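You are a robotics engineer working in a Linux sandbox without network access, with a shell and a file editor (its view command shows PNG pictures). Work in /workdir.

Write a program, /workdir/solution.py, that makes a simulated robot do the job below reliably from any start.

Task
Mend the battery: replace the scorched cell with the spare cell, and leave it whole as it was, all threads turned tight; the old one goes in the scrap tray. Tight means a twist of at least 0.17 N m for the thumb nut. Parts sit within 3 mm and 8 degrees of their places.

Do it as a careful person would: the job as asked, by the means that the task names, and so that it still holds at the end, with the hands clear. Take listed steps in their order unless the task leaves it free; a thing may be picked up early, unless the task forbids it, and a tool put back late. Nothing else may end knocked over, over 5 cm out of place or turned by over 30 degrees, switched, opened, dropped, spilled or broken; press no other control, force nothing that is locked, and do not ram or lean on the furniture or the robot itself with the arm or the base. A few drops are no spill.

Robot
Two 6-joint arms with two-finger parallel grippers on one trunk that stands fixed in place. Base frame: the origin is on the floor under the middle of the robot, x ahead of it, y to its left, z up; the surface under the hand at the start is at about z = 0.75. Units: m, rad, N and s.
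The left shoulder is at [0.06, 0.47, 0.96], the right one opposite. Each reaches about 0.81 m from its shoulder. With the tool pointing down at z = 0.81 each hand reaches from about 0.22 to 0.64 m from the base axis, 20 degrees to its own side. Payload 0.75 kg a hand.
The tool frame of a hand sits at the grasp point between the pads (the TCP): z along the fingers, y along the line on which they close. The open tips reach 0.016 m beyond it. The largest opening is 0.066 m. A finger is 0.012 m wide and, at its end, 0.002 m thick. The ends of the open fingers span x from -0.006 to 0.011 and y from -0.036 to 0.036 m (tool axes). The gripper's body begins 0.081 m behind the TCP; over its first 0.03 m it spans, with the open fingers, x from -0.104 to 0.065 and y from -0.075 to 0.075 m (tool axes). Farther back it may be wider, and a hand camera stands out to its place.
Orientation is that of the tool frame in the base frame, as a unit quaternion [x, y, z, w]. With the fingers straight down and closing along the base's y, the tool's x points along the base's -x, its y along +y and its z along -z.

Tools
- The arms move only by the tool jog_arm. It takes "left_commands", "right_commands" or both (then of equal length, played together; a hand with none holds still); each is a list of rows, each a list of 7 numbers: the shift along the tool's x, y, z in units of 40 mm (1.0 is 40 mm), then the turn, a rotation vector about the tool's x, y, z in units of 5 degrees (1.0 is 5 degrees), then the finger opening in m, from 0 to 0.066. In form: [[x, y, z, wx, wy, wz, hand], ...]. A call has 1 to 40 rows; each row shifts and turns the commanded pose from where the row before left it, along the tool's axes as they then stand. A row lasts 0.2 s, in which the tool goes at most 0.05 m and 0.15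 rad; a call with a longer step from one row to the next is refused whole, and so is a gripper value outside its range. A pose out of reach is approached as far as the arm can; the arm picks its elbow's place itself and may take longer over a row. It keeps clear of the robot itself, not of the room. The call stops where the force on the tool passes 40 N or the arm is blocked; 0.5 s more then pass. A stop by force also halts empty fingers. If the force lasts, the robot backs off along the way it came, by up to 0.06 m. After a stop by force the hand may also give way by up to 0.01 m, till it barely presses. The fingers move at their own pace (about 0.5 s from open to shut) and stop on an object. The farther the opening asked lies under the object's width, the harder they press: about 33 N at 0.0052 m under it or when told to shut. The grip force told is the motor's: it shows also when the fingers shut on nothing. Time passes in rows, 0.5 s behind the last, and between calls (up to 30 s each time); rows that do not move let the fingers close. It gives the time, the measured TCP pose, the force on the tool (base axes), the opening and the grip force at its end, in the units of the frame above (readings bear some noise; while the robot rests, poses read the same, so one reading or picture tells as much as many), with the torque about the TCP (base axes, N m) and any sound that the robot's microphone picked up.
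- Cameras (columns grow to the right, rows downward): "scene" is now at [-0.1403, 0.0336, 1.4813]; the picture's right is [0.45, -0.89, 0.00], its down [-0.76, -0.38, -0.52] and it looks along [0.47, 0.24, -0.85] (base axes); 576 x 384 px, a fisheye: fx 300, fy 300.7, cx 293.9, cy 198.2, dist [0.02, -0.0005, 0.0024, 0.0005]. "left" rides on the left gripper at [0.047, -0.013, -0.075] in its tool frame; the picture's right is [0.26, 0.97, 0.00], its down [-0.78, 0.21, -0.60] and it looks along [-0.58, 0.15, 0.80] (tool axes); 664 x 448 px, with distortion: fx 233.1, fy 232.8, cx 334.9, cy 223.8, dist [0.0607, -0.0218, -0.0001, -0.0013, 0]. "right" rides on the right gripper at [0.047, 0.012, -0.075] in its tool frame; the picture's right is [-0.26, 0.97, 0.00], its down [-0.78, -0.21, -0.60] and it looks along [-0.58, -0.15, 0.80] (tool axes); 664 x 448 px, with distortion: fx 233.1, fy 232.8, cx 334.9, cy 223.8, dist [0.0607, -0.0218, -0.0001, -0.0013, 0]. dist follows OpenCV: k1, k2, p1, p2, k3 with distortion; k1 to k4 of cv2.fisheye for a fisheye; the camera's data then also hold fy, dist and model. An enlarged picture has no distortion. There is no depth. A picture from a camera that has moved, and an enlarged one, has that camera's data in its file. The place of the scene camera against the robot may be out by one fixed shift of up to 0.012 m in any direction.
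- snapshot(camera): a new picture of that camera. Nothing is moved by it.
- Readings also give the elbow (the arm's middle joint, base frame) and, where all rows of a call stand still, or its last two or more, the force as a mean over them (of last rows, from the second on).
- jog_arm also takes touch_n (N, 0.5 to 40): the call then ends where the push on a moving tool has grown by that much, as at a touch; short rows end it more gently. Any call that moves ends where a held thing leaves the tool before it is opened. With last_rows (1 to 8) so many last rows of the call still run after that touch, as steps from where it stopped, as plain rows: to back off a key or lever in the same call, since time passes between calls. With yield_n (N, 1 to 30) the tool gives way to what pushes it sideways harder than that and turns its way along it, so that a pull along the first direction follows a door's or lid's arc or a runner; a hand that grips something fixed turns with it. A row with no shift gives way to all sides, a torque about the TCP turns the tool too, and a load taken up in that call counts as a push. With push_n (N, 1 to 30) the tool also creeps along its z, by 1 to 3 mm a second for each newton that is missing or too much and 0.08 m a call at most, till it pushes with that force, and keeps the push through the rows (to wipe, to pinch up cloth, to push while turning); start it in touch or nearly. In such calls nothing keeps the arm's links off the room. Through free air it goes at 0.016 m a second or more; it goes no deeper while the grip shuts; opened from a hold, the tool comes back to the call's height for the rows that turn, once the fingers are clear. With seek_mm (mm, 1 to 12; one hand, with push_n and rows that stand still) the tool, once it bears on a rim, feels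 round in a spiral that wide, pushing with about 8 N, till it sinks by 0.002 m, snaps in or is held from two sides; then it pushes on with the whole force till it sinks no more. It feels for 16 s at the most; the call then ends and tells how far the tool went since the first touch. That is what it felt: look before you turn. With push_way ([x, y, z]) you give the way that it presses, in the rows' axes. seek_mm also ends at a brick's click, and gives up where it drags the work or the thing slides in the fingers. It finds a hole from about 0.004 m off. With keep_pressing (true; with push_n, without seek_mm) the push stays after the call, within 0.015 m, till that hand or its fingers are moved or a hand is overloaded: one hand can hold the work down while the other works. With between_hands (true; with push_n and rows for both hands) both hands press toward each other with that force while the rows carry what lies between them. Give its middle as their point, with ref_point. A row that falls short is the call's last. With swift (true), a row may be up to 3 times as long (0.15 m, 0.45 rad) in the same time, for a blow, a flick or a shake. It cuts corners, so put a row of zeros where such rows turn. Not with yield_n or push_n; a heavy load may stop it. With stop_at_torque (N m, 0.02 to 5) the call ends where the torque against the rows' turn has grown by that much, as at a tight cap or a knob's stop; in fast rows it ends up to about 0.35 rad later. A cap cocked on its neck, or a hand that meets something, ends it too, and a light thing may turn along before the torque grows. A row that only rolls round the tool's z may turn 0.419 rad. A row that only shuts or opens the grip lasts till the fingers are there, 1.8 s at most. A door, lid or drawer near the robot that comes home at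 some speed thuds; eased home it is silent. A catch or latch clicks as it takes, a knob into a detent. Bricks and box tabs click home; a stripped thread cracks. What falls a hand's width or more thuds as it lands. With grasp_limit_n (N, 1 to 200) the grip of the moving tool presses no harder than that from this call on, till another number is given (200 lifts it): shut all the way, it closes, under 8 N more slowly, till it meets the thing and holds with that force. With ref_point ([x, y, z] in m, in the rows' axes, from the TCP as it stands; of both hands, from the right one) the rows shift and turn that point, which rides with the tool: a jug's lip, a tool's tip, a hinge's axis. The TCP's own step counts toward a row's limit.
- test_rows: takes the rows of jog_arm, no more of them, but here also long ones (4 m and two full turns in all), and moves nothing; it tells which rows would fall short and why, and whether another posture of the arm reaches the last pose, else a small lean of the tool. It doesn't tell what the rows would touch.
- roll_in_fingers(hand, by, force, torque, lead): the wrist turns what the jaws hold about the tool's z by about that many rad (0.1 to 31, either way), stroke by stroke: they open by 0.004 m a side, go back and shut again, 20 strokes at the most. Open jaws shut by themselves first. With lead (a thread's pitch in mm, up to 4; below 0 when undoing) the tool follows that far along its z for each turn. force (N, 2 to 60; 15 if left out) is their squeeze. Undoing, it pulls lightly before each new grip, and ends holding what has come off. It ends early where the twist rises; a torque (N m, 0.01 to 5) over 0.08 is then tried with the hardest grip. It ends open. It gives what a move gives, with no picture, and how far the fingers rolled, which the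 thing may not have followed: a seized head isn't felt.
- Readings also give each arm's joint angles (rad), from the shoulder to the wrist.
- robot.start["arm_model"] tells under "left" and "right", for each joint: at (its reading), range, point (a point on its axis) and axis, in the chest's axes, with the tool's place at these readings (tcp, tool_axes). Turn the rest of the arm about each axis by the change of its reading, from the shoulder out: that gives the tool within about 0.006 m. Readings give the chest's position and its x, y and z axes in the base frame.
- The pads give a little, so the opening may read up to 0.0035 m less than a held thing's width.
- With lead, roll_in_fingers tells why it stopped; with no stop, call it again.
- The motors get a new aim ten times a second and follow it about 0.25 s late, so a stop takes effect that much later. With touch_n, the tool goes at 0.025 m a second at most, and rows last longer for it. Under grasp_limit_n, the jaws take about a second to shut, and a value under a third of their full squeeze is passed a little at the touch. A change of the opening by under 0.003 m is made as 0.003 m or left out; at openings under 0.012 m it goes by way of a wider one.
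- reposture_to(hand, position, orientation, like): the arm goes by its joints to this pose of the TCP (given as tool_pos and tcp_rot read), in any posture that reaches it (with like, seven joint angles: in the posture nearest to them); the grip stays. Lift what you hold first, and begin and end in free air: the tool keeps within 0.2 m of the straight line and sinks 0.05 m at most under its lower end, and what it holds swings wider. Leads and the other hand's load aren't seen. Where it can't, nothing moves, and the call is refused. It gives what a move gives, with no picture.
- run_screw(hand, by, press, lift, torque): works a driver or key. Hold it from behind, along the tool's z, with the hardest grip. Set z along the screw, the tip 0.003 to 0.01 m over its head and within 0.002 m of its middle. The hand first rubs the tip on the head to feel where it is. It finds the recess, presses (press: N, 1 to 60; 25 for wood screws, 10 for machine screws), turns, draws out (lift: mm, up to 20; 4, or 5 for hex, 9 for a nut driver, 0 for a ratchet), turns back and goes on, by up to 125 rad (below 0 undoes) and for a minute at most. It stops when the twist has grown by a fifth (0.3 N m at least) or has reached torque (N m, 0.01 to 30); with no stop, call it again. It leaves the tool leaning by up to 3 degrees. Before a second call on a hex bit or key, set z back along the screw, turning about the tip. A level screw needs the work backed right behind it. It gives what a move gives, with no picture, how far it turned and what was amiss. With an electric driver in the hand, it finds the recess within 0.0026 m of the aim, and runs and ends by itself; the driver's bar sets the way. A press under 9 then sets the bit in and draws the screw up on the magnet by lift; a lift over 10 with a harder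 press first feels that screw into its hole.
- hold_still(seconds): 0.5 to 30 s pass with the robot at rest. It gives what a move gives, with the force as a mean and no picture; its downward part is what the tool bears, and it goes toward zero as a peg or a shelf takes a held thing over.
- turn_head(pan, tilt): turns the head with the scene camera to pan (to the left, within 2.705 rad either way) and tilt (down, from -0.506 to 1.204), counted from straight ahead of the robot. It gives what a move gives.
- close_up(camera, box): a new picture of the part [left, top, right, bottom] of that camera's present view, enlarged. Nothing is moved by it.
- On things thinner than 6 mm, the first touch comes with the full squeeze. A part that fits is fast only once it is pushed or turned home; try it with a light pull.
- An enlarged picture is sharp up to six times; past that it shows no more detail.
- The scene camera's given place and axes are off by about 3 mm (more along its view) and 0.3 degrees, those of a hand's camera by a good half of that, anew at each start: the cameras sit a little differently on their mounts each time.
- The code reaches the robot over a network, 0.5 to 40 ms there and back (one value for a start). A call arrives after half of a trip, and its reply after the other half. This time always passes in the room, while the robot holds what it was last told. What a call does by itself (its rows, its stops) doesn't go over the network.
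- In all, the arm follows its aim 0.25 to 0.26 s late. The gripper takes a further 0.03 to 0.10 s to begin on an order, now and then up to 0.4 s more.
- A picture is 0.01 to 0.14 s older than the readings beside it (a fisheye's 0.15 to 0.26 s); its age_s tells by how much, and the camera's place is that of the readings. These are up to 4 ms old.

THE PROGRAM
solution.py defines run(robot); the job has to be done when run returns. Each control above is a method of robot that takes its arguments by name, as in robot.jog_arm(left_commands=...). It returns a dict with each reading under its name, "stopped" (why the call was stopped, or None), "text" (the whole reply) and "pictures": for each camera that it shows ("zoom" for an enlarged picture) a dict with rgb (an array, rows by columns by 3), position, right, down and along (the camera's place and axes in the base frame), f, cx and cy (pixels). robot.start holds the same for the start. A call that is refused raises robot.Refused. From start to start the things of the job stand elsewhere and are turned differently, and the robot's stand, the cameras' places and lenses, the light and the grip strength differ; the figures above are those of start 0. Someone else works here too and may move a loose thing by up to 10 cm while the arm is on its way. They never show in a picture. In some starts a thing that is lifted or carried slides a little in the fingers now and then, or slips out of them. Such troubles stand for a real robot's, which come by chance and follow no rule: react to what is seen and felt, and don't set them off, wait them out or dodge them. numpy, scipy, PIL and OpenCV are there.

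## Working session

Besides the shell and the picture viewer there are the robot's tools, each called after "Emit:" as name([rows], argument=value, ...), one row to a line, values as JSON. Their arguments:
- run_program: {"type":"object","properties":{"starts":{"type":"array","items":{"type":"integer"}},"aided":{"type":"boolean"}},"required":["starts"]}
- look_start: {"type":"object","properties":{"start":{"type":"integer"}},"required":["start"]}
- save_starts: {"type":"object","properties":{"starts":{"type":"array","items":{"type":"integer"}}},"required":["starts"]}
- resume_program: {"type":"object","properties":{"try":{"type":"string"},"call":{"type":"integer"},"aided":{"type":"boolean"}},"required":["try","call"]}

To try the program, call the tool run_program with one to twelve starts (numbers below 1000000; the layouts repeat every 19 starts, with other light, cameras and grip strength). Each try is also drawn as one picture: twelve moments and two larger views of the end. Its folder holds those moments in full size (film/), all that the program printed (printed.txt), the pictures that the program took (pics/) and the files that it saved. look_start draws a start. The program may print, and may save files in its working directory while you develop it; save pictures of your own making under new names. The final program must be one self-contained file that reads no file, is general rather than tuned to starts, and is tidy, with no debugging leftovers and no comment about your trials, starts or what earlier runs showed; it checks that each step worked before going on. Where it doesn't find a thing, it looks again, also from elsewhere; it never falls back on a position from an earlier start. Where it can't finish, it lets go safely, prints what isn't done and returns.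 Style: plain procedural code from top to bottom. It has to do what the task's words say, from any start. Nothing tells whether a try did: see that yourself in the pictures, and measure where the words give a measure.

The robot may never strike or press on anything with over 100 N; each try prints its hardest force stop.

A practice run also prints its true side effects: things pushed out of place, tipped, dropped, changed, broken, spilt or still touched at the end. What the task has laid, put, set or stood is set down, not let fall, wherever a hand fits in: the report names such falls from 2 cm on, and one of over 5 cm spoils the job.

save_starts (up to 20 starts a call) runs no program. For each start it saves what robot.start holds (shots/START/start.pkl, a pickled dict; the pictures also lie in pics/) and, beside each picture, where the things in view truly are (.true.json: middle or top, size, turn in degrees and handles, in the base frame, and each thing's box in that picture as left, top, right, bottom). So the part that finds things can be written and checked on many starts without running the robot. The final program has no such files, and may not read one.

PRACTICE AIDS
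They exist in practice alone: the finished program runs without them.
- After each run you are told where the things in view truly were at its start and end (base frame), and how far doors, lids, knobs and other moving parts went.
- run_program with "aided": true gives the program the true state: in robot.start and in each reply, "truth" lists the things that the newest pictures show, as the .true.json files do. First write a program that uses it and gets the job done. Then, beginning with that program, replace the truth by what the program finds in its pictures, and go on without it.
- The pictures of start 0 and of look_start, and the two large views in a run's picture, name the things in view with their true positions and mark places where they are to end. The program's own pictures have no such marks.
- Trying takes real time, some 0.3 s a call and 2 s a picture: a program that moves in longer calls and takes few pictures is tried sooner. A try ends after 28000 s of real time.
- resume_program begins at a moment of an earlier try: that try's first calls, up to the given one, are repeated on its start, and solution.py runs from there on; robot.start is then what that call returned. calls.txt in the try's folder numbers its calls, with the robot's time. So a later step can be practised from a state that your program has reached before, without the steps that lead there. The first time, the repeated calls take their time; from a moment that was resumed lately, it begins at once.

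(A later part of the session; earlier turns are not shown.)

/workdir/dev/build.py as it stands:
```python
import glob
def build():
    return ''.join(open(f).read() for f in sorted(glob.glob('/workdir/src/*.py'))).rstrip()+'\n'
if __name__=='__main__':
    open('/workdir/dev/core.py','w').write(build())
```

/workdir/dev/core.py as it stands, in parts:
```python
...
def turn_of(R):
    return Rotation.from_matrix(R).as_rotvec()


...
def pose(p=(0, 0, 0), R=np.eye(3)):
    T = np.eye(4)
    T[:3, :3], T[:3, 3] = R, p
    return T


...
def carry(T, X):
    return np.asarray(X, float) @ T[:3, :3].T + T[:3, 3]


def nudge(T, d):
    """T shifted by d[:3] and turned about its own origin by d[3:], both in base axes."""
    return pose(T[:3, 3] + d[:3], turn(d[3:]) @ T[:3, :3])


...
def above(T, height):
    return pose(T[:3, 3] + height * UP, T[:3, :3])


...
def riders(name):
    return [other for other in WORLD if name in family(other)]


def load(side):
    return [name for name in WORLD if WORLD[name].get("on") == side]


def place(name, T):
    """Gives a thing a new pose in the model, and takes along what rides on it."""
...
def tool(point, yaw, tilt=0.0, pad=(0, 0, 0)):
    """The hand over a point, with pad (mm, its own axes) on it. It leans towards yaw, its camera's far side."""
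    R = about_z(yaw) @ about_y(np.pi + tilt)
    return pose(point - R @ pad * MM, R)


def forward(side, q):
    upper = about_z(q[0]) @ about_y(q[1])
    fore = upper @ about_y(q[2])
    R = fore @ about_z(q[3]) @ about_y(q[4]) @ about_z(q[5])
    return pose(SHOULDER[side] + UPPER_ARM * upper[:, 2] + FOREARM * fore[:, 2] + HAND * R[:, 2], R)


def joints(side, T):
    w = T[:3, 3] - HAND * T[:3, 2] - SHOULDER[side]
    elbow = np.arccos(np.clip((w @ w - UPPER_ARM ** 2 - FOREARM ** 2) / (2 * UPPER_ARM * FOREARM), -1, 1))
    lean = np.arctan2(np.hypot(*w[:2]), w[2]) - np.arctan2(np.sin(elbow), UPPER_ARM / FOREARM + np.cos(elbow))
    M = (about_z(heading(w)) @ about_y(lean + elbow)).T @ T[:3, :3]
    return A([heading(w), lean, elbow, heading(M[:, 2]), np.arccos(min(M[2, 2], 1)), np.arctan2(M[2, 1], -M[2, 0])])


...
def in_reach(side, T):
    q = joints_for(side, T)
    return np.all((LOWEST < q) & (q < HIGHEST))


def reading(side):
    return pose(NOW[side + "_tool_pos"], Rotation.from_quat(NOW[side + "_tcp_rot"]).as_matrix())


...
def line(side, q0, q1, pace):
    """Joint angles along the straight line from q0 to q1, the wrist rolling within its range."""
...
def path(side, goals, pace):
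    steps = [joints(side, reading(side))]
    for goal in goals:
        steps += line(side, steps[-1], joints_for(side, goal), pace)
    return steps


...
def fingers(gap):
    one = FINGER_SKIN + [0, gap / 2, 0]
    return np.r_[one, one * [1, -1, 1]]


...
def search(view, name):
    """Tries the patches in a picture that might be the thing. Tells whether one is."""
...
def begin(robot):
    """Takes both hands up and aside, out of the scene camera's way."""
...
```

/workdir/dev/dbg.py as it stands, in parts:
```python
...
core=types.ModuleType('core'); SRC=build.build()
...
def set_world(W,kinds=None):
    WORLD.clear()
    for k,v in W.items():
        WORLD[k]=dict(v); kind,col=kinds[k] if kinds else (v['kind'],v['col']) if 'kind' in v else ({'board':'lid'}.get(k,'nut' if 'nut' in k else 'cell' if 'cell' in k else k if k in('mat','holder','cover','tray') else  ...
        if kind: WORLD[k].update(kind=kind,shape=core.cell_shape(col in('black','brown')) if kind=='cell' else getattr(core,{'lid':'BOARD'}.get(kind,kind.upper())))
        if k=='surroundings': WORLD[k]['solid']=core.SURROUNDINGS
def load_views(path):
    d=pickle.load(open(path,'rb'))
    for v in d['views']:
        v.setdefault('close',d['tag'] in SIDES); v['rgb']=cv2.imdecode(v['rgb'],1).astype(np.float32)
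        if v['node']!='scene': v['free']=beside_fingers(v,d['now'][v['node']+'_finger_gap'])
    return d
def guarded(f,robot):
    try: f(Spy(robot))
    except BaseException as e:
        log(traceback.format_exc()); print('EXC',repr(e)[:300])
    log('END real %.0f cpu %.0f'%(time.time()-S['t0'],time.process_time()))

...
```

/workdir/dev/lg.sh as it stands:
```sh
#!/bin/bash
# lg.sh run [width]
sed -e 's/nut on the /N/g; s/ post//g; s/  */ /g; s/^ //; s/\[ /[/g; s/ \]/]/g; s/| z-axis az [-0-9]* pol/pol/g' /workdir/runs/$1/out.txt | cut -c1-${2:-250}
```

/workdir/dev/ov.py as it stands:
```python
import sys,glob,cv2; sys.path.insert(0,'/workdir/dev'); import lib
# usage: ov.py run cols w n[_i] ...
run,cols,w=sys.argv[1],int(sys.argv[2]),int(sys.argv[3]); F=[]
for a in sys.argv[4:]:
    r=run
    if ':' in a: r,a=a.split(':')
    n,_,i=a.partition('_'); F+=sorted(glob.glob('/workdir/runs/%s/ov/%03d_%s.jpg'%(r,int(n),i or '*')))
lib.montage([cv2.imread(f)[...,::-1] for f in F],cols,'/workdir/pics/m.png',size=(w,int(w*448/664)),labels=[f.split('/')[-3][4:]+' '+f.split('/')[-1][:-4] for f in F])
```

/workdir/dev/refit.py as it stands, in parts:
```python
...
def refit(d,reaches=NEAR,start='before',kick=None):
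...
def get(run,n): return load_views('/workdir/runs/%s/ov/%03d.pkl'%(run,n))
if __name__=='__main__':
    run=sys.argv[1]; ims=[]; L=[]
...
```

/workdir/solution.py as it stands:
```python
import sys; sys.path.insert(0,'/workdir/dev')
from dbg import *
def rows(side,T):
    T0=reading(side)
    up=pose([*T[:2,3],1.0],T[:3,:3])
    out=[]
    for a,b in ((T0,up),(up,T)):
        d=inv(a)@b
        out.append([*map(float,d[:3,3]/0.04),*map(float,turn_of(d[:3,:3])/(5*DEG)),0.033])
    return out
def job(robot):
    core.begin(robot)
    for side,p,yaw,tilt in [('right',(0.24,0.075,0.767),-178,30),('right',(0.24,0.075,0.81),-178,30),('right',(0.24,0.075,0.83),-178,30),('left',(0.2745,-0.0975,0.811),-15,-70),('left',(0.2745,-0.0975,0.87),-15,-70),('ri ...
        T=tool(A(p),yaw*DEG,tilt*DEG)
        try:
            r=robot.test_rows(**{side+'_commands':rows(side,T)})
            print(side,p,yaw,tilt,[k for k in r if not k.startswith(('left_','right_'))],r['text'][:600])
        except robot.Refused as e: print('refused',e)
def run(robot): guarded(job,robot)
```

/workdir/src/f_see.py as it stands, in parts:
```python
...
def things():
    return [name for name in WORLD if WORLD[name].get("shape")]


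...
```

```bash
cd /workdir && cat > dev/probe1.py <<'E'
import sys,re; sys.path.insert(0,'/workdir/dev')
from dbg import *
def rows(side,T):
    T0=reading(side)
    up=pose([*T[:2,3],1.0],T[:3,:3])
    out=[]
    for a,b in ((T0,up),(up,T)):
        d=inv(a)@b
        out.append([*map(float,d[:3,3]/0.04),*map(float,turn_of(d[:3,:3])/(5*DEG)),0.033])
    return out
def job(robot):
    core.begin(robot)
    for y in (-0.3,-0.2,-0.1,0.0,0.1,0.2,0.3):
        line_=[]
        for x in (0.0,0.04,0.08,0.1,0.12,0.14,0.16,0.18,0.2,0.22):
            side='right' if y<=0 else 'left'
            T=tool(A([x,y,0.70]),0,0)
            r=robot.test_rows(**{side+'_commands':rows(side,T)})
            m=re.search(r'row (\d): ([^;]*); short by ([0-9.]+)',r['text'])
            line_.append('%s%s:%.3f'%(m.group(1),'B' if 'body' in m.group(2) else '?',0.70+float(m.group(3))) if m else '   ok   ')
        print(y,*line_)
def run(robot): guarded(job,robot)
E
cp dev/probe1.py solution.py
```

```text
(no output)
```

Emit:
run_program(starts=[28])

```text
start 28: the program ran to its end; ended at 7 s after 72 calls; force stops 0; side effects: none; picture: runs/024_start28/film.png
truly, at the start (base frame, m): spare cell middle [0.265, 0.065, 0.759], turned 91.0 degrees; contact board middle [0.4, -0.06, 0.842], turned -90.0 degrees; pack cover middle [0.4, -0.06, 0.837], turned -90.0 degrees; thumb nut middle [0.4, 0.028, 0.848], turned -90.0 degrees; thumb nut middle [0.4, -0.148, 0.848], turned -90.0 degrees; scrap top [0.366, 0.267, 0.754], turned -91.0 degrees; battery pack holder middle [0.4, -0.06, 0.801], turned -90.0 degrees; scrap tray middle [0.366, 0.267, 0.764], turned -91.0 degrees; repair board middle [0.38, -0.03, 0.76], turned -90.0 degrees; barrel power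 plug middle [0.57, 0.097, 0.761], turned -124.0 degrees; barrel power jack middle [0.596, 0.079, 0.76], turned -124.0 degrees; table tennis ball middle [0.637, -0.13, 0.816], turned -90.0 degrees; taped wire joint middle [0.591, 0.046, 0.755], turned -104.0 degrees; motor power cord middle [0.563, 0.292, 0.758]; red spare wire middle [0.63, 0.084, 0.759]; orange extension wire middle [0.634, 0.083, 0.76]
truly, at the end (base frame, m): spare cell middle [0.265, 0.065, 0.759], turned 91.0 degrees; lithium cell middle [0.4, -0.117, 0.798], turned -90.0 degrees; contact board middle [0.4, -0.06, 0.842], turned -90.0 degrees; pack cover middle [0.4, -0.06, 0.837], turned -90.0 degrees; thumb nut middle [0.4, 0.028, 0.848], turned -90.0 degrees; thumb nut middle [0.4, -0.148, 0.848], turned -90.0 degrees; scrap top [0.366, 0.267, 0.754], turned -91.0 degrees; battery pack leaflet middle [0.376, -0.497, 0.883], turned -94.0 degrees; scrap tray middle [0.366, 0.267, 0.764], turned -91.0 degrees; battery pack holder middle [0.4, -0.06, 0.801], turned -90.0 degrees
-0.3 2B:0.852 2B:0.852 2B:0.851 2B:0.851 2B:0.851 2B:0.850 2B:0.850 2B:0.850 2B:0.788 2B:0.761
-0.2 2B:0.850 2B:0.849 2B:0.850 2B:0.850 2B:0.850 2B:0.848 2B:0.848 2B:0.848 2B:0.787 2B:0.760
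-0.1 2B:0.848 2B:0.849 2B:0.848 2B:0.848 2B:0.847 2B:0.847 2B:0.847 2B:0.846 2B:0.785 2B:0.759
0.0 2B:0.846 2B:0.845 2B:0.846 2B:0.846 2B:0.846 2B:0.844 2B:0.844 2B:0.844 2B:0.782 2B:0.757
0.1 2B:0.851 2B:0.851 2B:0.850 2B:0.851 2B:0.849 2B:0.849 2B:0.849 2B:0.849 2B:0.790 2B:0.763
0.2 2B:0.853 2B:0.852 2B:0.852 2B:0.852 2B:0.851 2B:0.851 2B:0.851 2B:0.851 2B:0.791 2B:0.764
0.3 2B:0.854 2B:0.853 2B:0.853 2B:0.852 2B:0.852 2B:0.852 2B:0.852 2B:0.851 2B:0.792 2B:0.764
```

View /workdir/runs/022_start28/film/09_327s.png

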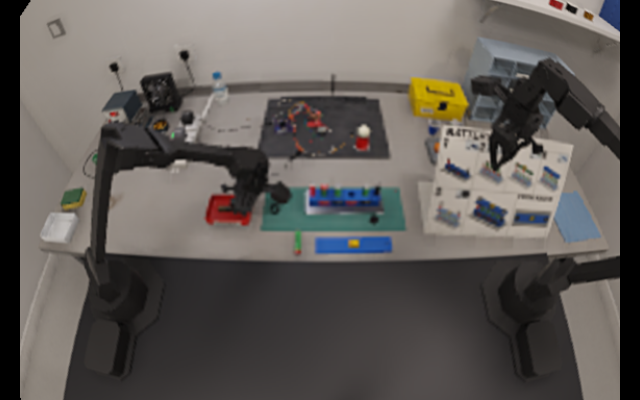

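```bash
cd /workdir && cat > dev/probe1.py <<'E'
import sys,re; sys.path.insert(0,'/workdir/dev')
from dbg import *
def rows(side,T):
    up=pose([*T[:2,3],1.02],T[:3,:3])
    q0=joints(side,reading(side)); qs=core.line(side,q0,joints(side,up),0.1)[1::2]
    P=[reading(side)]+[forward(side,q) for q in qs]+[up,T]
    out=[]
    for a,b in zip(P,P[1:]):
        d=inv(a)@b
        out.append([*map(float,d[:3,3]/0.04),*map(float,turn_of(d[:3,:3])/(5*DEG)),0.033])
    return out
def job(robot):
    core.begin(robot); res=[]
    X=np.r_[BODY_SKIN,fingers(0.033)]
    for side in ('left',):
      for tilt in (-80,-70,-60,-45,-30,0,30,45):
        line_=[]
        for yaw in range(-180,180,30):
            R=tool(np.zeros(3),yaw*DEG,tilt*DEG)
            w=A([0.0,0.08,0]); p=w+HAND*R[:3,2]*[1,1,0]
            T=pose([p[0],p[1],0.75],R[:3,:3])
            if not in_reach(side,pose([p[0],p[1],0.86],R[:3,:3])) or not in_reach(side,pose([p[0],p[1],1.02],R[:3,:3])): line_.append('   -   '); continue
            rs=rows(side,T)
            r=robot.test_rows(**{side+'_commands':rs})
            m=re.search(r'row (\d+): ([^;]*); short by ([0-9.]+)',r['text'])
            if m and int(m.group(1))==len(rs) and 'body' in m.group(2):
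                Tz=above(T,float(m.group(3))); Y=carry(Tz,X); low=Y[Y[:,0]<0.17,2].min(); q=joints(side,Tz)/DEG
                line_.append('%3.0f(w%3.0f %4.0f %3.0f)'%(low/MM,(Tz[2,3]-HAND*Tz[2,2])/MM,q[3],q[4])); res.append((side,Tz))
            else: line_.append('?'+(m.group(2)[:12] if m else 'ok'))
        print(tilt,*line_)
    pickle.dump(res,open('res.pkl','wb'))
def run(robot): guarded(job,robot)
E
cp dev/probe1.py solution.py
```

```text
(no output)
```

Emit:
run_program(starts=[28])

```text
start 28: the program ran to its end; ended at 8 s after 77 calls; force stops 0; side effects: none; picture: runs/025_start28/film.png
truly, at the start (base frame, m): spare cell middle [0.265, 0.065, 0.759], turned 91.0 degrees; contact board middle [0.4, -0.06, 0.842], turned -90.0 degrees; pack cover middle [0.4, -0.06, 0.837], turned -90.0 degrees; thumb nut middle [0.4, 0.028, 0.848], turned -90.0 degrees; thumb nut middle [0.4, -0.148, 0.848], turned -90.0 degrees; scrap top [0.366, 0.267, 0.754], turned -91.0 degrees; battery pack holder middle [0.4, -0.06, 0.801], turned -90.0 degrees; scrap tray middle [0.366, 0.267, 0.764], turned -91.0 degrees; repair board middle [0.38, -0.03, 0.76], turned -90.0 degrees; barrel power plug middle [0.57, 0.097, 0.761], turned -124.0 degrees; barrel power jack middle [0.596, 0.079, 0.76], turned -124.0 degrees; table tennis ball middle [0.637, -0.13, 0.816], turned -90.0 degrees; taped wire joint middle [0.591, 0.046, 0.755], turned -104.0 degrees; motor power cord middle [0.563, 0.292, 0.758]; red spare wire middle [0.63, 0.084, 0.759]; orange extension wire middle [0.634, 0.083, 0.76]
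truly, at the end (base frame, m): spare cell middle [0.265, 0.065, 0.759], turned 91.0 degrees; lithium cell middle [0.4, -0.117, 0.798], turned -90.0 degrees; contact board middle [0.4, -0.06, 0.842], turned -90.0 degrees; pack cover middle [0.4, -0.06, 0.837], turned -90.0 degrees; thumb nut middle [0.4, 0.028, 0.848], turned -90.0 degrees; thumb nut middle [0.4, -0.148, 0.848], turned -90.0 degrees; scrap top [0.366, 0.267, 0.754], turned -91.0 degrees; battery pack leaflet middle [0.376, -0.497, 0.883], turned -94.0 degrees; scrap tray middle [0.366, 0.267, 0.764], turned -91.0 degrees; battery pack holder middle [0.4, -0.06, 0.801], turned -90.0 degrees
-80 832(w917  -92  77) ?the arm woul    -       -       -    830(w915  102  70) 829(w914   77  86) 832(w917   52 102)    -       -       -    836(w921  -67  93)
-70 832(w935  -85  69) ?the arm woul    -       -    828(w931  124  45) 828(w931   95  62) 827(w930   71  79) 828(w931   47  94)    -       -    830(w933  -37  99) 833(w936  -61  86)
-60 832(w952  -76  62) 828(w948 -100  43)    -       -    824(w944  113  36) 827(w947   86  54) 826(w946   64  72) 827(w947   43  87)    -       -    831(w951  -33  92) 831(w951  -55  79)
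-45 835(w994  -59  55) 833(w992  -72  36)    -       -    831(w990   77  27) 829(w988   65  47) 830(w989   51  64) 830(w989   34  79) 834(w993   15  88)    -    834(w993  -26  84) 834(w993  -44  71)
-30 832(w1024  -39  52) 832(w1024  -40  37) 831(w1023  -27  24) 830(w1022   13  20) 830(w1022   38  31) 830(w1022   41  46) 832(w1024   35  60) 831(w1023   24  71) 832(w1024   11  78)    -    835(w1027  -19  75) 835(w1027  -31  66)
0 831(w1047   -0  54) 832(w1048   -0  54) 833(w1049   -0  54) 832(w1048    0  54) 832(w1048    0  54) 833(w1049    0  54) 833(w1049    0  54) 831(w1047    0  54) 834(w1050    0  54)    -    832(w1048   -0  54) 834(w1050   -0  54)
30 829(w1017   35  59) 832(w1020   24  71) 832(w1020   11  78) 835(w1023   -4  79) 834(w1022  -19  75) 834(w1022  -31  65) 833(w1021  -39  52) 833(w1021  -41  37) 834(w1022  -27  24) 831(w1019   13  20) 834(w1022   38  31) 832(w1020   41  45)
45 826(w983   51  64) 830(w987   34  78) 830(w987   15  87) 831(w988   -6  89) 834(w991  -26  83) 831(w988  -44  71) 831(w988  -59  54) 831(w988  -72  35)    -       -    829(w986   78  27) 829(w986   65  47)
```

```bash
cd /workdir && for s in 19 21 22 24 25 26 27 28 31 32 34 37; do echo "== $s"; bash dev/lg.sh 022_start$s 170 | grep -B1 "PRINT" | grep -v "^--" | sed -e 's/ d \[[^|]*|/ |/' | cut -c1-150 | head -8; done
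```

```text
== 19
25 32.1 look#13 left | mat 87/87 holder 124/126 cover 12/12 Nred 21/30
25 32.1 PRINT Gave up, as the spare cell was not found. Not done: find a place for the lid; take off the Nred; take off the Nblack; take off the lid; 
== 21
464 635.2 look#121 right | mat 68/72 holder 174/187 fourth 30/32 Nblack 71/11
464 635.2 PRINT Trouble: the Nblack is not where it was thought to be.
723 1089.4 look#186 left | mat 119/123 holder 125/147 board 19/40 cover 90/123 Nred 69/120 Nblack 33/33
723 1089.4 PRINT Trouble: the Nred is not where it was thought to be.
782 1128.4 guess#237 scorched cell False (0.0 0.0 9000.0 pol 0.0, x az -0.0) 
782 1128.4 PRINT Gave up, as the scorched cell was not found. Not done: put on and tighten the Nred.
== 22
16 26.6 look#7 right | mat 0/78 holder 12/99 board 0/91 cover 2/32 Nred 63/63 Nblack 49/61 tray 10/10 spare 101/101
16 26.6 PRINT Gave up, as the right hand's camera does not find the mat. Not done: find a place for the lid; take off the Nred; take off the Nblack; t
== 24
499 684.6 look#120 right | mat 63/72 holder 183/195 fourth 26/32 board 0/1
499 684.6 PRINT Trouble: the Nblack is not where it was thought to be.
554 723.9 guess#167 scorched cell False (0.0 0.0 9000.0 pol 0.0, x az -0.0) 
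554 723.9 PRINT Gave up, as the scorched cell was not found. Not done: put on and tighten the Nblack; put on and tighten the Nred.
== 25
249 286.2 look#65 left | mat 18/20 holder 523/569 first 74/95 second 58/60 fou
249 286.2 PRINT Trouble: the scorched cell is not where it was thought to be.
258 298.7 look#74 left | mat 31/32 holder 530
258 298.7 PRINT Trouble: the scorched cell is not where it was thought to be.
267 312.0 look#83 left | mat 30/32 holder 540/610 first 67/84 second 50/54 
267 312.0 PRINT Trouble: the scorched cell is not where it was thought to be.
276 325.4 look#92 left | mat 30/32 holder 548/618 first 66/84 second 50/54 fourth 40/51 board 11/25 spare 27/
276 325.4 PRINT Trouble: the scorched cell is not where it was thought to be.
== 26
303 354.0 STEP put_in_the_spare
303 354.0 PRINT Gave up, as no hand has a way to move the spare cell. Not done: put in the spare cell; put the lid on; put on and tighten the Nblack; 
== 27
247 305.8 look#65 left | mat 40/41 holder 
247 305.8 PRINT Trouble: the scorched cell is not where it was thought to be.
258 318.4 look#75 left | mat 43/43 holder 52
258 318.4 PRINT Trouble: the scorched cell is not where it was thought to be.
269 331.1 look#85 left | mat 41/41 holder 530/595 first 38/40 second 27/2
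269 331.1 PRINT Trouble: the scorched cell is not where it was thought to be.
280 343.9 look#95 left | mat 42/42 holder 525/591 first 21/24 second 24/25 fourth 35/38 spare 48/51 scorc
280 343.9 PRINT Trouble: the scorched cell is not where it was thought to be.
== 28
291 366.9 grip right 0 F [0.6 -1.2 -4.8] Tz -0.03 gap 0.0
291 366.9 PRINT Trouble: the right hand did not get hold of the spare cell.
324 393.2 move left 5 miss [-28.7 136.8 47.9 8.8 8.9 8.2] F [4.9 -8.4 2.3] Tz 0.00 gap 33.0 
324 393.2 PRINT Trouble: the left arm was stopped on its way: stopped in row 14 (right hand): the arm was blocked (hand on the other arm); the command
379 421.8 look#143 left | tray 11/11
379 421.8 PRINT Gave up, as the scorched cell was not found. Not done: put in the spare cell; put the lid on; put on and tighten the Nblack; put on an
== 31
264 320.6 grip left 0 F [1. -10.5 -3.7] Tz -0.01 gap 0.0
264 320.6 PRINT Trouble: the left hand did not get hold of the scorched cell.
274 328.3 look#77 left | mat 131/131 Nred 33/33 tray 90/91 spare 40/50
274 328.3 PRINT Trouble: the scorched cell is not where it was thought to be.
283 331.0 look#86 left | mat 129/129 Nred 33/33 tray 91/92 spare 36/45
283 331.0 PRINT Trouble: the scorched cell is not where it was thought to be.
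292 333.8 look#95 left | mat 130/131 Nred 33/34 tray 91/92 spare 39/49
292 333.8 PRINT Trouble: the scorched cell is not where it was thought to be.
== 32
351 397.9 look#93 right | mat 60/75 holder 181/188 fourth 29/31 cover 3/4 Nblack 58/119
351 397.9 PRINT Trouble: the Nblack is not where it was thought to be.
385 417.5 look#120 right | mat 61/75 holder 174/185 fourth 30/31 cover 2/4 Nbl
385 417.5 PRINT Trouble: the Nblack is not where it was thought to be.
420 437.2 look#148 right | mat 56/71 holder 177/190 fourth 30/31 cover 2/4 Nbla
420 437.2 PRINT Trouble: the Nblack is not where it was thought to be.
455 457.0 look#176 right | mat 59/75 holder 178/185 fourth 29/31 cover 3/4 Nblack 64
455 457.0 PRINT Trouble: the Nblack is not where it was thought to be.
== 34
236 282.3 look#63 left | mat 42/43 holder 527/608 first 81/101 second 75/77 four
236 282.3 PRINT Trouble: the scorched cell is not where it was thought to be.
245 290.3 look#72 left | tray 60/60
245 290.3 PRINT Trouble: the scorched cell is not where it was thought to be.
254 293.0 look#81 left | tray 62/62
254 293.0 PRINT Trouble: the scorched cell is not where it was thought to be.
263 295.8 look#90 left | tray 63/63
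263 295.8 PRINT Trouble: the scorched cell is not where it was thought to be.
== 37
399 581.3 look#97 left | mat 35/35 tray 64/64 scorched 41/144
399 581.3 PRINT Trouble: the scorched cell is not where it was thought to be.
451 618.4 guess#142 scorched cell False (0.0 0.0 9000.0 pol 0.0, x az -0.0) 
451 618.4 PRINT Gave up, as the scorched cell was not found. Not done: lay the scorched cell in the tray; put in the spare cell; put the lid on; put o
```

```bash
cd /workdir && python3 dev/refit.py 022_start25 65 022_start34:63 022_start34:72 022_start32:93 022_start37:97 2>&1 | cut -c1-220
```

```text
022_start25 65 mat 19/22 holder 522/567 first 74/95 second 58/60 fourth 51/69 board 0/16 spare 7/10 scorched 21/59
022_start34 63 mat 42/43 holder 527/609 first 81/101 second 72/74 fourth 20/20 board 0/20 spare 65/86 scorched 30/66
022_start34 72 tray 60/60
022_start32 93 mat 60/75 holder 182/188 fourth 29/31 cover 3/4 Nblack 60/119
022_start37 97 mat 35/35 tray 64/64 scorched 37/144
```

View /workdir/pics/m.png

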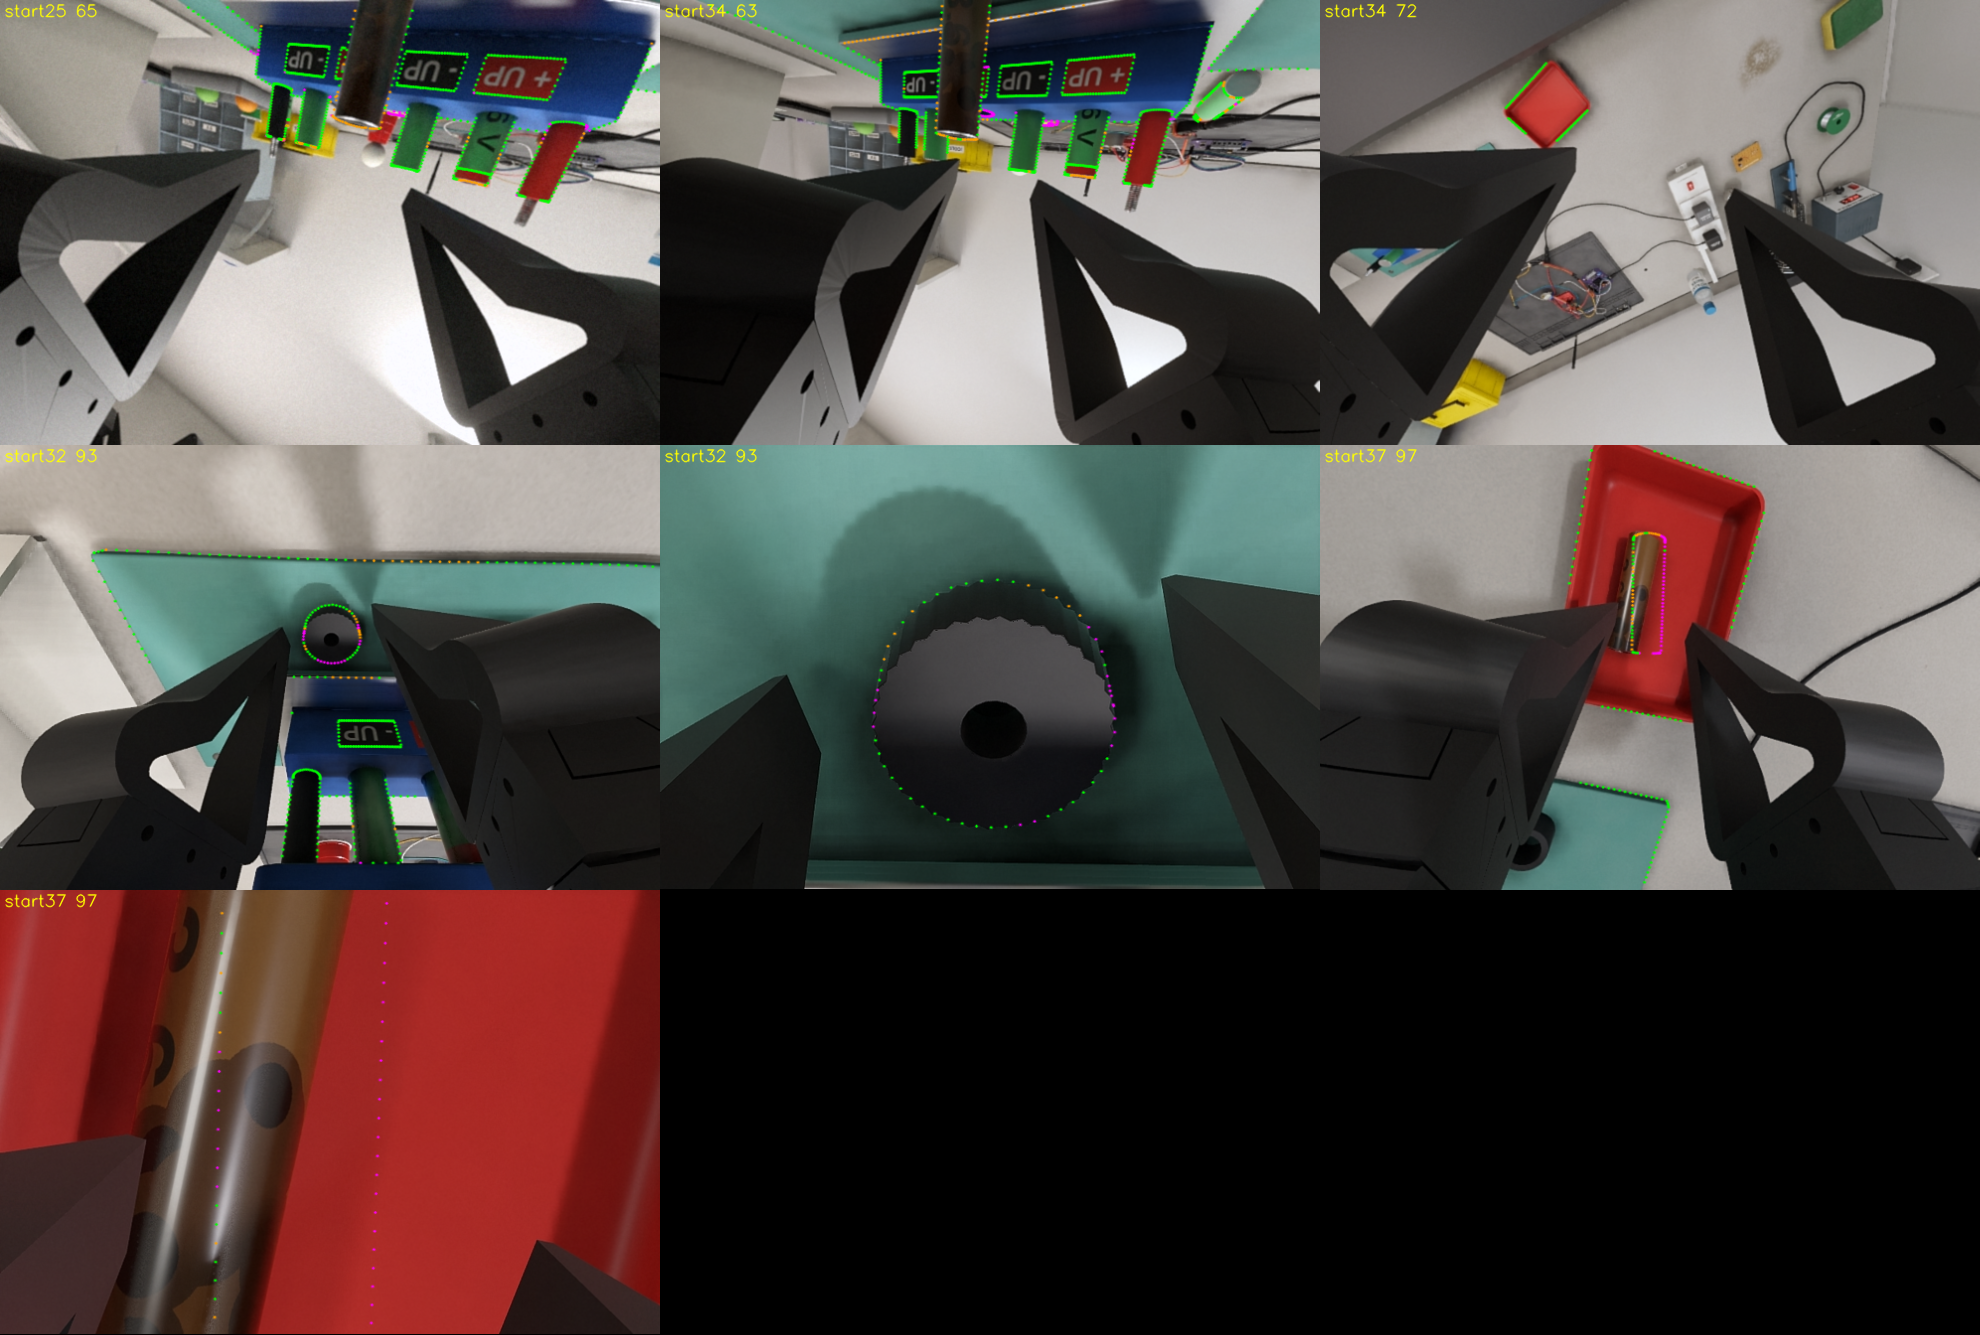

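```bash
cd /workdir && bash dev/lg.sh 022_start34 210 | awk '$1>=236 && $1<=246' | sed -e 's/ d \[[^|]*|/ |/' | cut -c1-170; bash dev/lg.sh 022_start21 250 | awk '$1>=718 && $1<=723' | cut -c1-250
```

```text
236 282.3 look#63 left | mat 42/43 holder 527/608 first 81/101 second 75/77 fourth 20/20 board 0/20 spare 65/86 scorched
236 282.3 PRINT Trouble: the scorched cell is not where it was thought to be.
236 282.3 RECOVER
236 282.3 travel left (256.6 332.3 1090.0 yaw -35 lean -0 q [-37 -9 94 4 97 -1])
237 288.3 move left 5 miss [14.6 -8.2 74.4 8.5 0.3 -2.] F [-3.3 1.9 -7.7] Tz -0.03 gap 33.0 
239 288.3 guess#64 mat True (333.1 -122.7 756.0 pol 0.0, x az 0.4) mat 258/319
239 288.3 guess#65 holder True (355.4 -153.1 756.0 pol 0.0, x az 0.3) holder 536/731 first 85/108 second 28/37 fourth 28/37
239 288.3 guess#66 board True (487.3 -160.6 750.0 pol 0.0, x az -0.2) board 7/34 cover 125/129
240 288.3 guess#67 Nred True (288.8 17.2 756.0 pol 0.0, x az -137.9) Nred 61/61
241 288.3 guess#68 Nblack True (280.0 -42.2 756.0 pol 0.0, x az -176.2) Nblack 59/59
241 288.3 guess#69 tray True (251.7 211.3 750.0 pol 0.0, x az 104.3) tray 47/48
242 288.3 guess#70 spare cell True (451.8 -17.0 760.1 pol 91.2, x az -154.0) spare 108/140
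243 288.3 guess#71 scorched cell True (289.3 -144.1 788.5 pol 0.0, x az 4.4) scorched 77/128
243 288.3 PLAN scorched cell 18 left from (278.4 -140.3 811.0 yaw -30 lean -70 q [-85 70 59 101 50 -126]) to tray (257.4 189.5 773.4 yaw -76 lean 20 q [-60 44 94 11 63 12
243 288.3 REACH left scorched cell
243 288.3 travel left (278.4 -140.3 851.0 yaw -30 lean -70 q [-85 65 60 97 49 -121])
244 290.3 move left 5 miss [1.6 457.8 353.7 50.3 58.7 -0.2] F [-5.4 7.1 -10.7] Tz -0.00 gap 66.0 
245 290.3 look#72 left | tray 60/60
245 290.3 PRINT Trouble: the scorched cell is not where it was thought to be.
245 290.3 RECOVER
245 290.3 travel left (256.6 332.3 1090.0 yaw -35 lean -0 q [-38 -9 95 4 96 -2])
246 291.2 move left 5 miss [24.5 -13.5 119.5 11.8 -0.5 -3.2] F [-5.8 5.6 -10.2] Tz 0.01 gap 66.0 
718 1077.5 grip left 0 F [10.3 -15.7 1.5] Tz 0.04 gap 23.7
719 1086.6 move left 21 miss [1.8 2.3 -0.7 0.4 0.6 1.] F [-13.6 9.7 0.5] Tz -0.34 gap 23.4 {'touching': True, 'stop_at_torque': 0.13}
719 1086.6 sweep -20 24 -> -120 miss [1.6 2.5 -0.7 0.4 0.6 1.] F [-13.6 9.7 0.5] Tz -0.34 gap 23.4 h 0.3 pack (455.5 -60.5 756.0 pol 0.1, x az -1.6) {'stop_at_torque': 0.13}
719 1086.6 RELEASE left Nred
720 1087.5 grip left 0.04 F [-15. 12.4 0.1] Tz -0.02 gap 40.6
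721 1089.4 move left 1 miss [-0.1 1.8 -0.3 -0.2 0.2 -0.4] F [-5.3 4.8 -4.] Tz 0.04 gap 40.6 {'pace': 0.01}
723 1089.4 look#186 left d [3.6 -0.9 -1.6 0.6 0.1 2.3] holder[7.9 -0.3 0. -0. 0. 2.1] | mat 119/123 holder 125/147 board 19/40 cover 90/123 Nred 69/120 Nblack 33/33
723 1089.4 PRINT Trouble: the Nred is not where it was thought to be.
723 1089.4 RECOVER
723 1089.4 travel left (256.6 332.3 1090.0 yaw -35 lean -0 q [-34 -12 97 -2 94 4])
```

```bash
cd /workdir && python3 dev/ov.py 022_start21 2 900 186 185
```

```text
(no output)
```

View /workdir/pics/m.png

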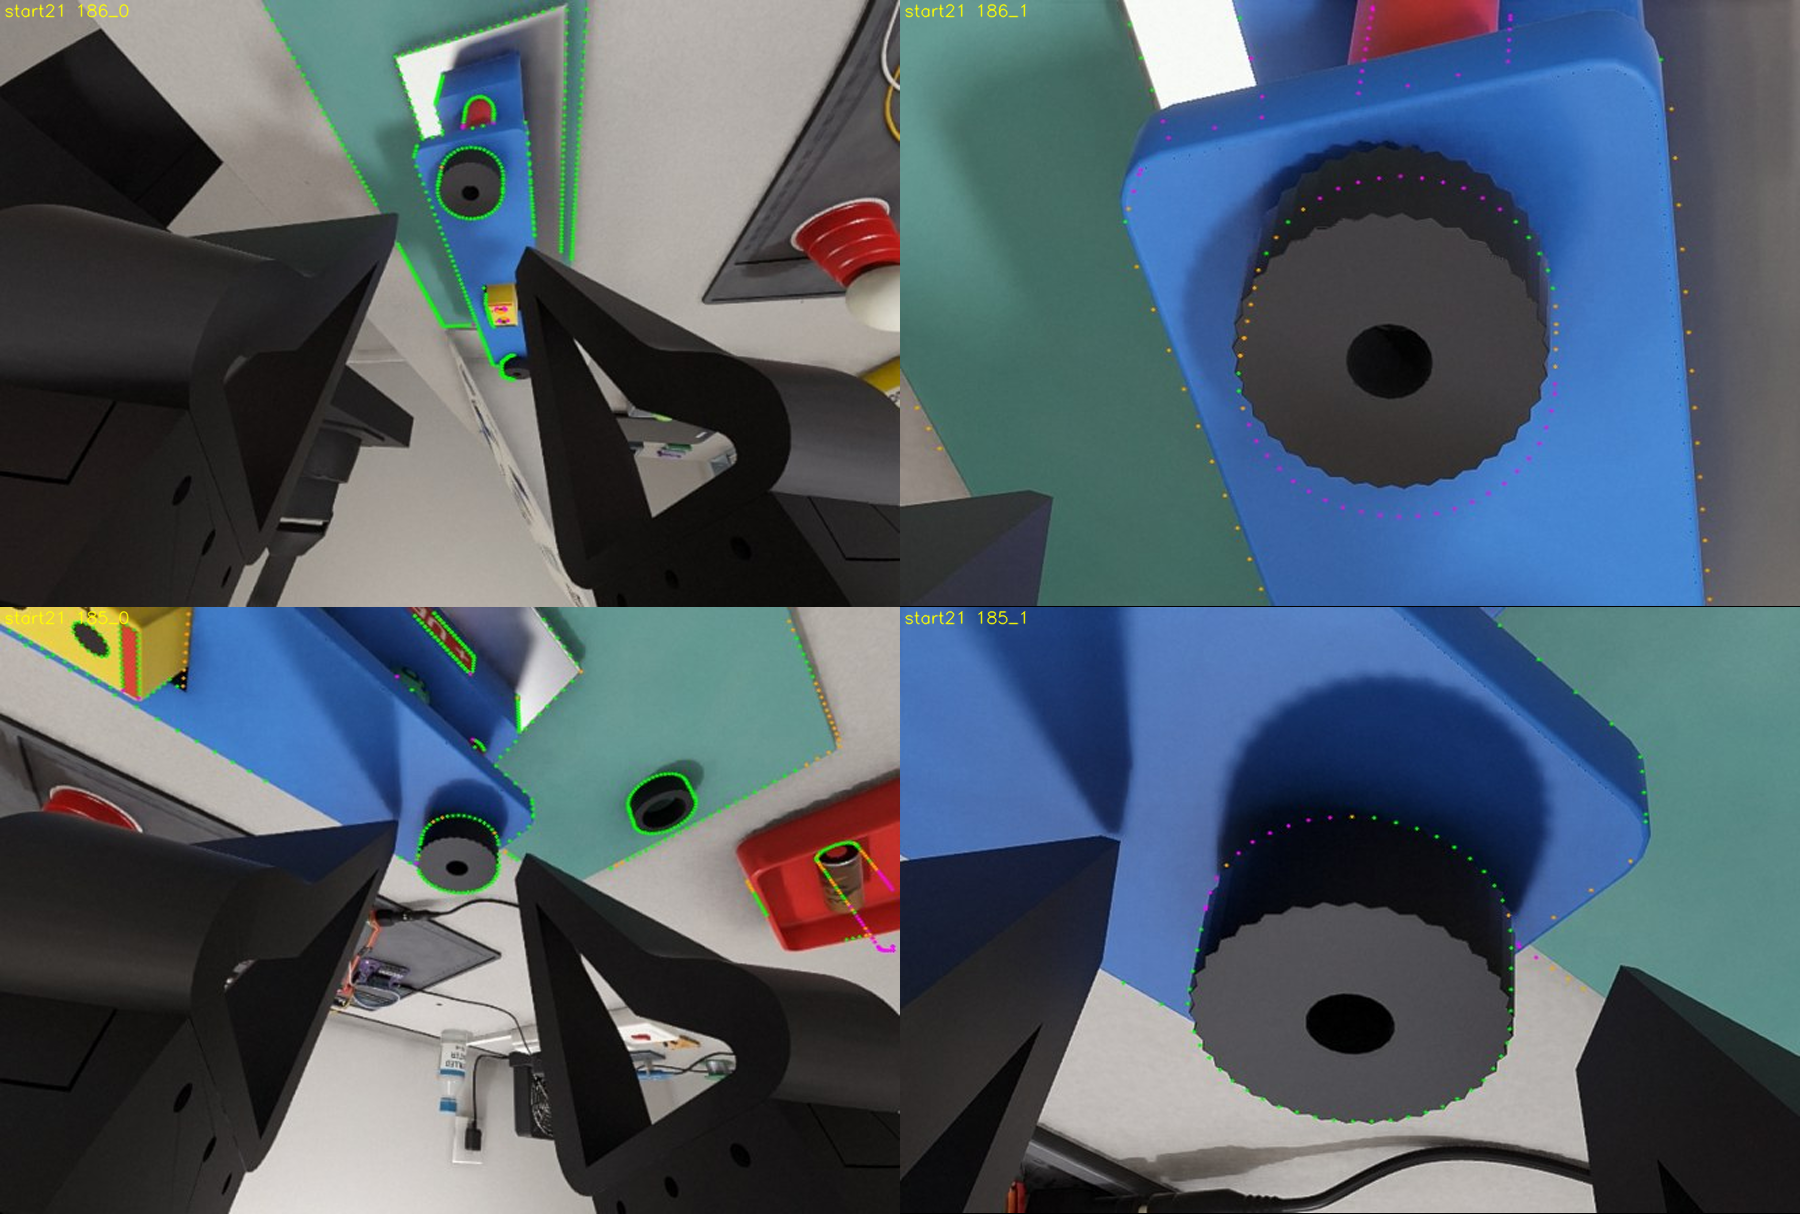

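```bash
cd /workdir && cat > dev/t5.py <<'E'
import pickle,glob,numpy as np,sys
np.set_printoptions(precision=2,suppress=True,linewidth=200)
rows=[]
for f in sorted(glob.glob('/workdir/runs/022_start*/ov/*.pkl')):
    d=pickle.load(open(f,'rb'))
    V=d['views']
    if d['tag'] in('left','right') and len(V)>1:
        a,b=V[0],V[1]
        rows.append((np.linalg.norm(np.subtract(a['position'],b['position']))*1e3,np.degrees(np.linalg.norm(np.subtract(a['along'],b['along']))),a.get('age_s'),b.get('age_s'),f[14:]))
rows.sort(reverse=True)
print(len(rows))
for r in rows[:10]: print(r)
d=pickle.load(open('/workdir/runs/022_start21/ov/186.pkl','rb'))
for v in d['views']: print({k:x for k,x in v.items() if k not in('rgb','mount')})
E
python3 dev/t5.py; grep -n "^72[0-5] " runs/022_start21/calls.txt
```

```text
596
(np.float64(1.2409673645991783), np.float64(0.05027684247752073), 0.101, 0.073, '022_start21/ov/186.pkl')
(np.float64(0.948683298050544), np.float64(0.042103627266618635), 0.036, 0.039, '022_start34/ov/046.pkl')
(np.float64(0.8124038404636172), np.float64(0.05758154577216484), 0.081, 0.097, '022_start31/ov/019.pkl')
(np.float64(0.54772255750523), np.float64(0.05313392006063707), 0.107, 0.099, '022_start26/ov/008.pkl')
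(np.float64(0.5099019513592251), np.float64(0.05156620156177053), 0.097, 0.087, '022_start21/ov/061.pkl')
(np.float64(0.5099019513592223), np.float64(0.0499493025577864), 0.074, 0.1, '022_start21/ov/067.pkl')
(np.float64(0.41231056256172066), np.float64(0.06009232051612598), 0.101, 0.087, '022_start21/ov/107.pkl')
(np.float64(0.37416573867740927), np.float64(0.13594925432147767), 0.036, 0.022, '022_start28/ov/014.pkl')
(np.float64(0.3605551275464189), np.float64(0.08745821171008997), 0.029, 0.036, '022_start25/ov/011.pkl')
(np.float64(0.3316624790355662), np.float64(0.14197334605154688), 0.04, 0.04, '022_start28/ov/067.pkl')
{'position': array([0.49, 0.1 , 0.96]), 'right': array([ 0.95, -0.3 , -0.08]), 'down': array([-0.09, -0.52,  0.85]), 'along': array([-0.29, -0.8 , -0.53]), 'f': 233.1, 'cx': 334.9, 'cy': 223.8, 'fy': 232.8, 'dist': array([ 0.06, -0.02, -0.  , -0.  ,  0.  ]), 'model': 'radial', 'age_s': 0.101, 'node': 'left', 'close': True}
{'position': array([0.49, 0.1 , 0.96]), 'right': array([ 0.95, -0.3 , -0.08]), 'down': array([-0.09, -0.52,  0.85]), 'along': array([-0.29, -0.8 , -0.52]), 'f': 1137.9, 'cx': 309.4, 'cy': 686.6, 'age_s': 0.073, 'node': 'left', 'close': True}
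720:720 1087.5 s jog_arm
721:721 1089.4 s jog_arm
722:722 1089.4 s snapshot
723:723 1089.6 s close_up
724:724 1094.8 s jog_arm
725:725 1094.8 s snapshot
```

```bash
cd /workdir && cat > dev/t6.py <<'E'
# shares of edge points for the thing nearest the hand: true case and with the thing displaced in the model
import sys; sys.path.insert(0,'/workdir/dev')
from refit import *
import glob,random,multiprocessing as mp
def target(d):
    set_world(d['world']); side=d['tag']
    c=[n for n in things() if WORLD[n]['kind'] in WIDTH and (n not in CELLS)]
    n=min(c,key=lambda n:np.linalg.norm(at(n)[:3,3]-at(side)[:3,3]))
    return n if np.linalg.norm(at(n)[:3,3]-at(side)[:3,3])<0.08 else None
def shares(views,n):
    R=riders(n); out=[]
    for tol in (1.2,2.0,3.0):
        g=sum(np.sum(np.isin(v['lines']['owner'],R)&v['lines']['found']&(np.abs(v['lines']['miss'])<tol)) for v in views)
        s=sum(np.sum(np.isin(v['lines']['owner'],R)) for v in views); out.append(g/max(s,1))
    return out+[s]
def one(f):
    d=load_views(f)
    if d['tag'] not in SIDES: return
    n=target(d)
    if not n: return
    on=WORLD[n]['on']; rng=np.random.default_rng(len(f)+int(f[-7:-4]))
    refit(d,NEAR,'world'); a=shares(d['views'],n); b=None
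    if not on:
        ang=rng.uniform(0,6.28); r=rng.uniform(0.025,0.05)
        def kick():
            # the thing stays in the picture, the model is put beside it
            place(n,nudge(at(n),[r*np.cos(ang),r*np.sin(ang),0,0,0,0]))
        T=d['world'][n]['T']; d['views']=d['views'][:1]
        refit(d,FAR,'world',kick)
        if np.linalg.norm(at(n)[:3,3]-T[:3,3])>0.01: b=shares(d['views'],n)
    return f[23:].replace('/ov/',':')[:-4],WORLD[n]['kind']+('S' if 'scor' in n else ''),'hand' if on in SIDES else on,a,b
if __name__=='__main__':
    F=sorted(glob.glob('/workdir/runs/022_start*/ov/*.pkl'))
    F=[f for f in F if not ('start34' in f and int(f[-7:-4])>63) and not ('start31' in f and int(f[-7:-4])>68) and not ('start28' in f and int(f[-7:-4])>75)]
    with mp.Pool(2) as p: R=[r for r in p.map(one,F[::int(sys.argv[1])],8) if r]
    pickle.dump(R,open('/tmp/t6.pkl','wb'))
    np.set_printoptions(precision=2)
    for key in sorted({(r[1],str(r[2])) for r in R}):
        rs=[r for r in R if (r[1],str(r[2]))==key]; a=A([r[3] for r in rs]); b=A([r[4] for r in rs if r[4] and r[4][3]>12]).reshape(-1,4)
        w=sorted(rs,key=lambda r:r[3][1])[:3]
        print(key,len(rs),'min',a.min(0),'p10',np.percentile(a[:,:3],10,axis=0),[r[0] for r in w],'| null',len(b),*(('max',b[:,:3].max(0),'p80',np.percentile(b[:,:3],80,axis=0)) if len(b) else ()))
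E
export OMP_NUM_THREADS=1 OPENBLAS_NUM_THREADS=1; time python3 dev/t6.py 2
```

```text
('cell', 'None') 11 min [  0.77   0.9    0.92 139.  ] p10 [0.81 0.91 0.96] ['24:090', '24:100', '21:102'] | null 11 max [0.36 0.41 0.48] p80 [0.3  0.37 0.43]
('cell', 'hand') 13 min [ 0.77  0.84  0.86 28.  ] p10 [0.89 0.96 0.99] ['24:096', '21:096', '24:106'] | null 0
('cell', 'holder') 1 min [  0.91   1.     1.   204.  ] p10 [0.91 1.   1.  ] ['32:081'] | null 0
('cellS', 'None') 27 min [ 0.49  0.6   0.79 52.  ] p10 [0.61 0.78 0.89] ['25:102', '32:063', '28:064'] | null 27 max [0.6  0.72 0.76] p80 [0.38 0.51 0.62]
('cellS', 'hand') 43 min [ 0.63  0.74  0.8  59.  ] p10 [0.77 0.88 0.96] ['37:092', '21:080', '24:076'] | null 0
('cellS', 'holder') 15 min [ 0.7   0.86  0.91 67.  ] p10 [0.71 0.87 0.93] ['34:054', '27:056', '25:056'] | null 0
('lid', 'None') 10 min [  0.72   0.74   0.8  225.  ] p10 [0.81 0.9  0.93] ['32:083', '21:110', '31:054'] | null 10 max [0.47 0.48 0.49] p80 [0.37 0.38 0.39]
('lid', 'hand') 33 min [  0.75   0.85   0.86 110.  ] p10 [0.91 0.92 0.92] ['32:051', '24:114', '25:052'] | null 0
('lid', 'holder') 20 min [  0.76   0.8    0.82 186.  ] p10 [0.87 0.91 0.91] ['32:045', '28:046', '37:068'] | null 0
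('nut', 'None') 23 min [ 0.49  0.57  0.62 61.  ] p10 [0.74 0.8  0.81] ['32:093', '24:120', '32:043'] | null 22 max [0.38 0.38 0.46] p80 [0.13 0.17 0.23]
('nut', 'hand') 55 min [ 0.69  0.72  0.72 19.  ] p10 [0.81 0.83 0.85] ['26:044', '32:041', '28:044'] | null 0
('nut', 'holder') 179 min [ 0.58  0.64  0.72 44.  ] p10 [0.87 0.92 0.93] ['21:186', '24:036', '21:180'] | null 0
real	0m53.311s
user	1m41.934s
sys	0m3.229s
```

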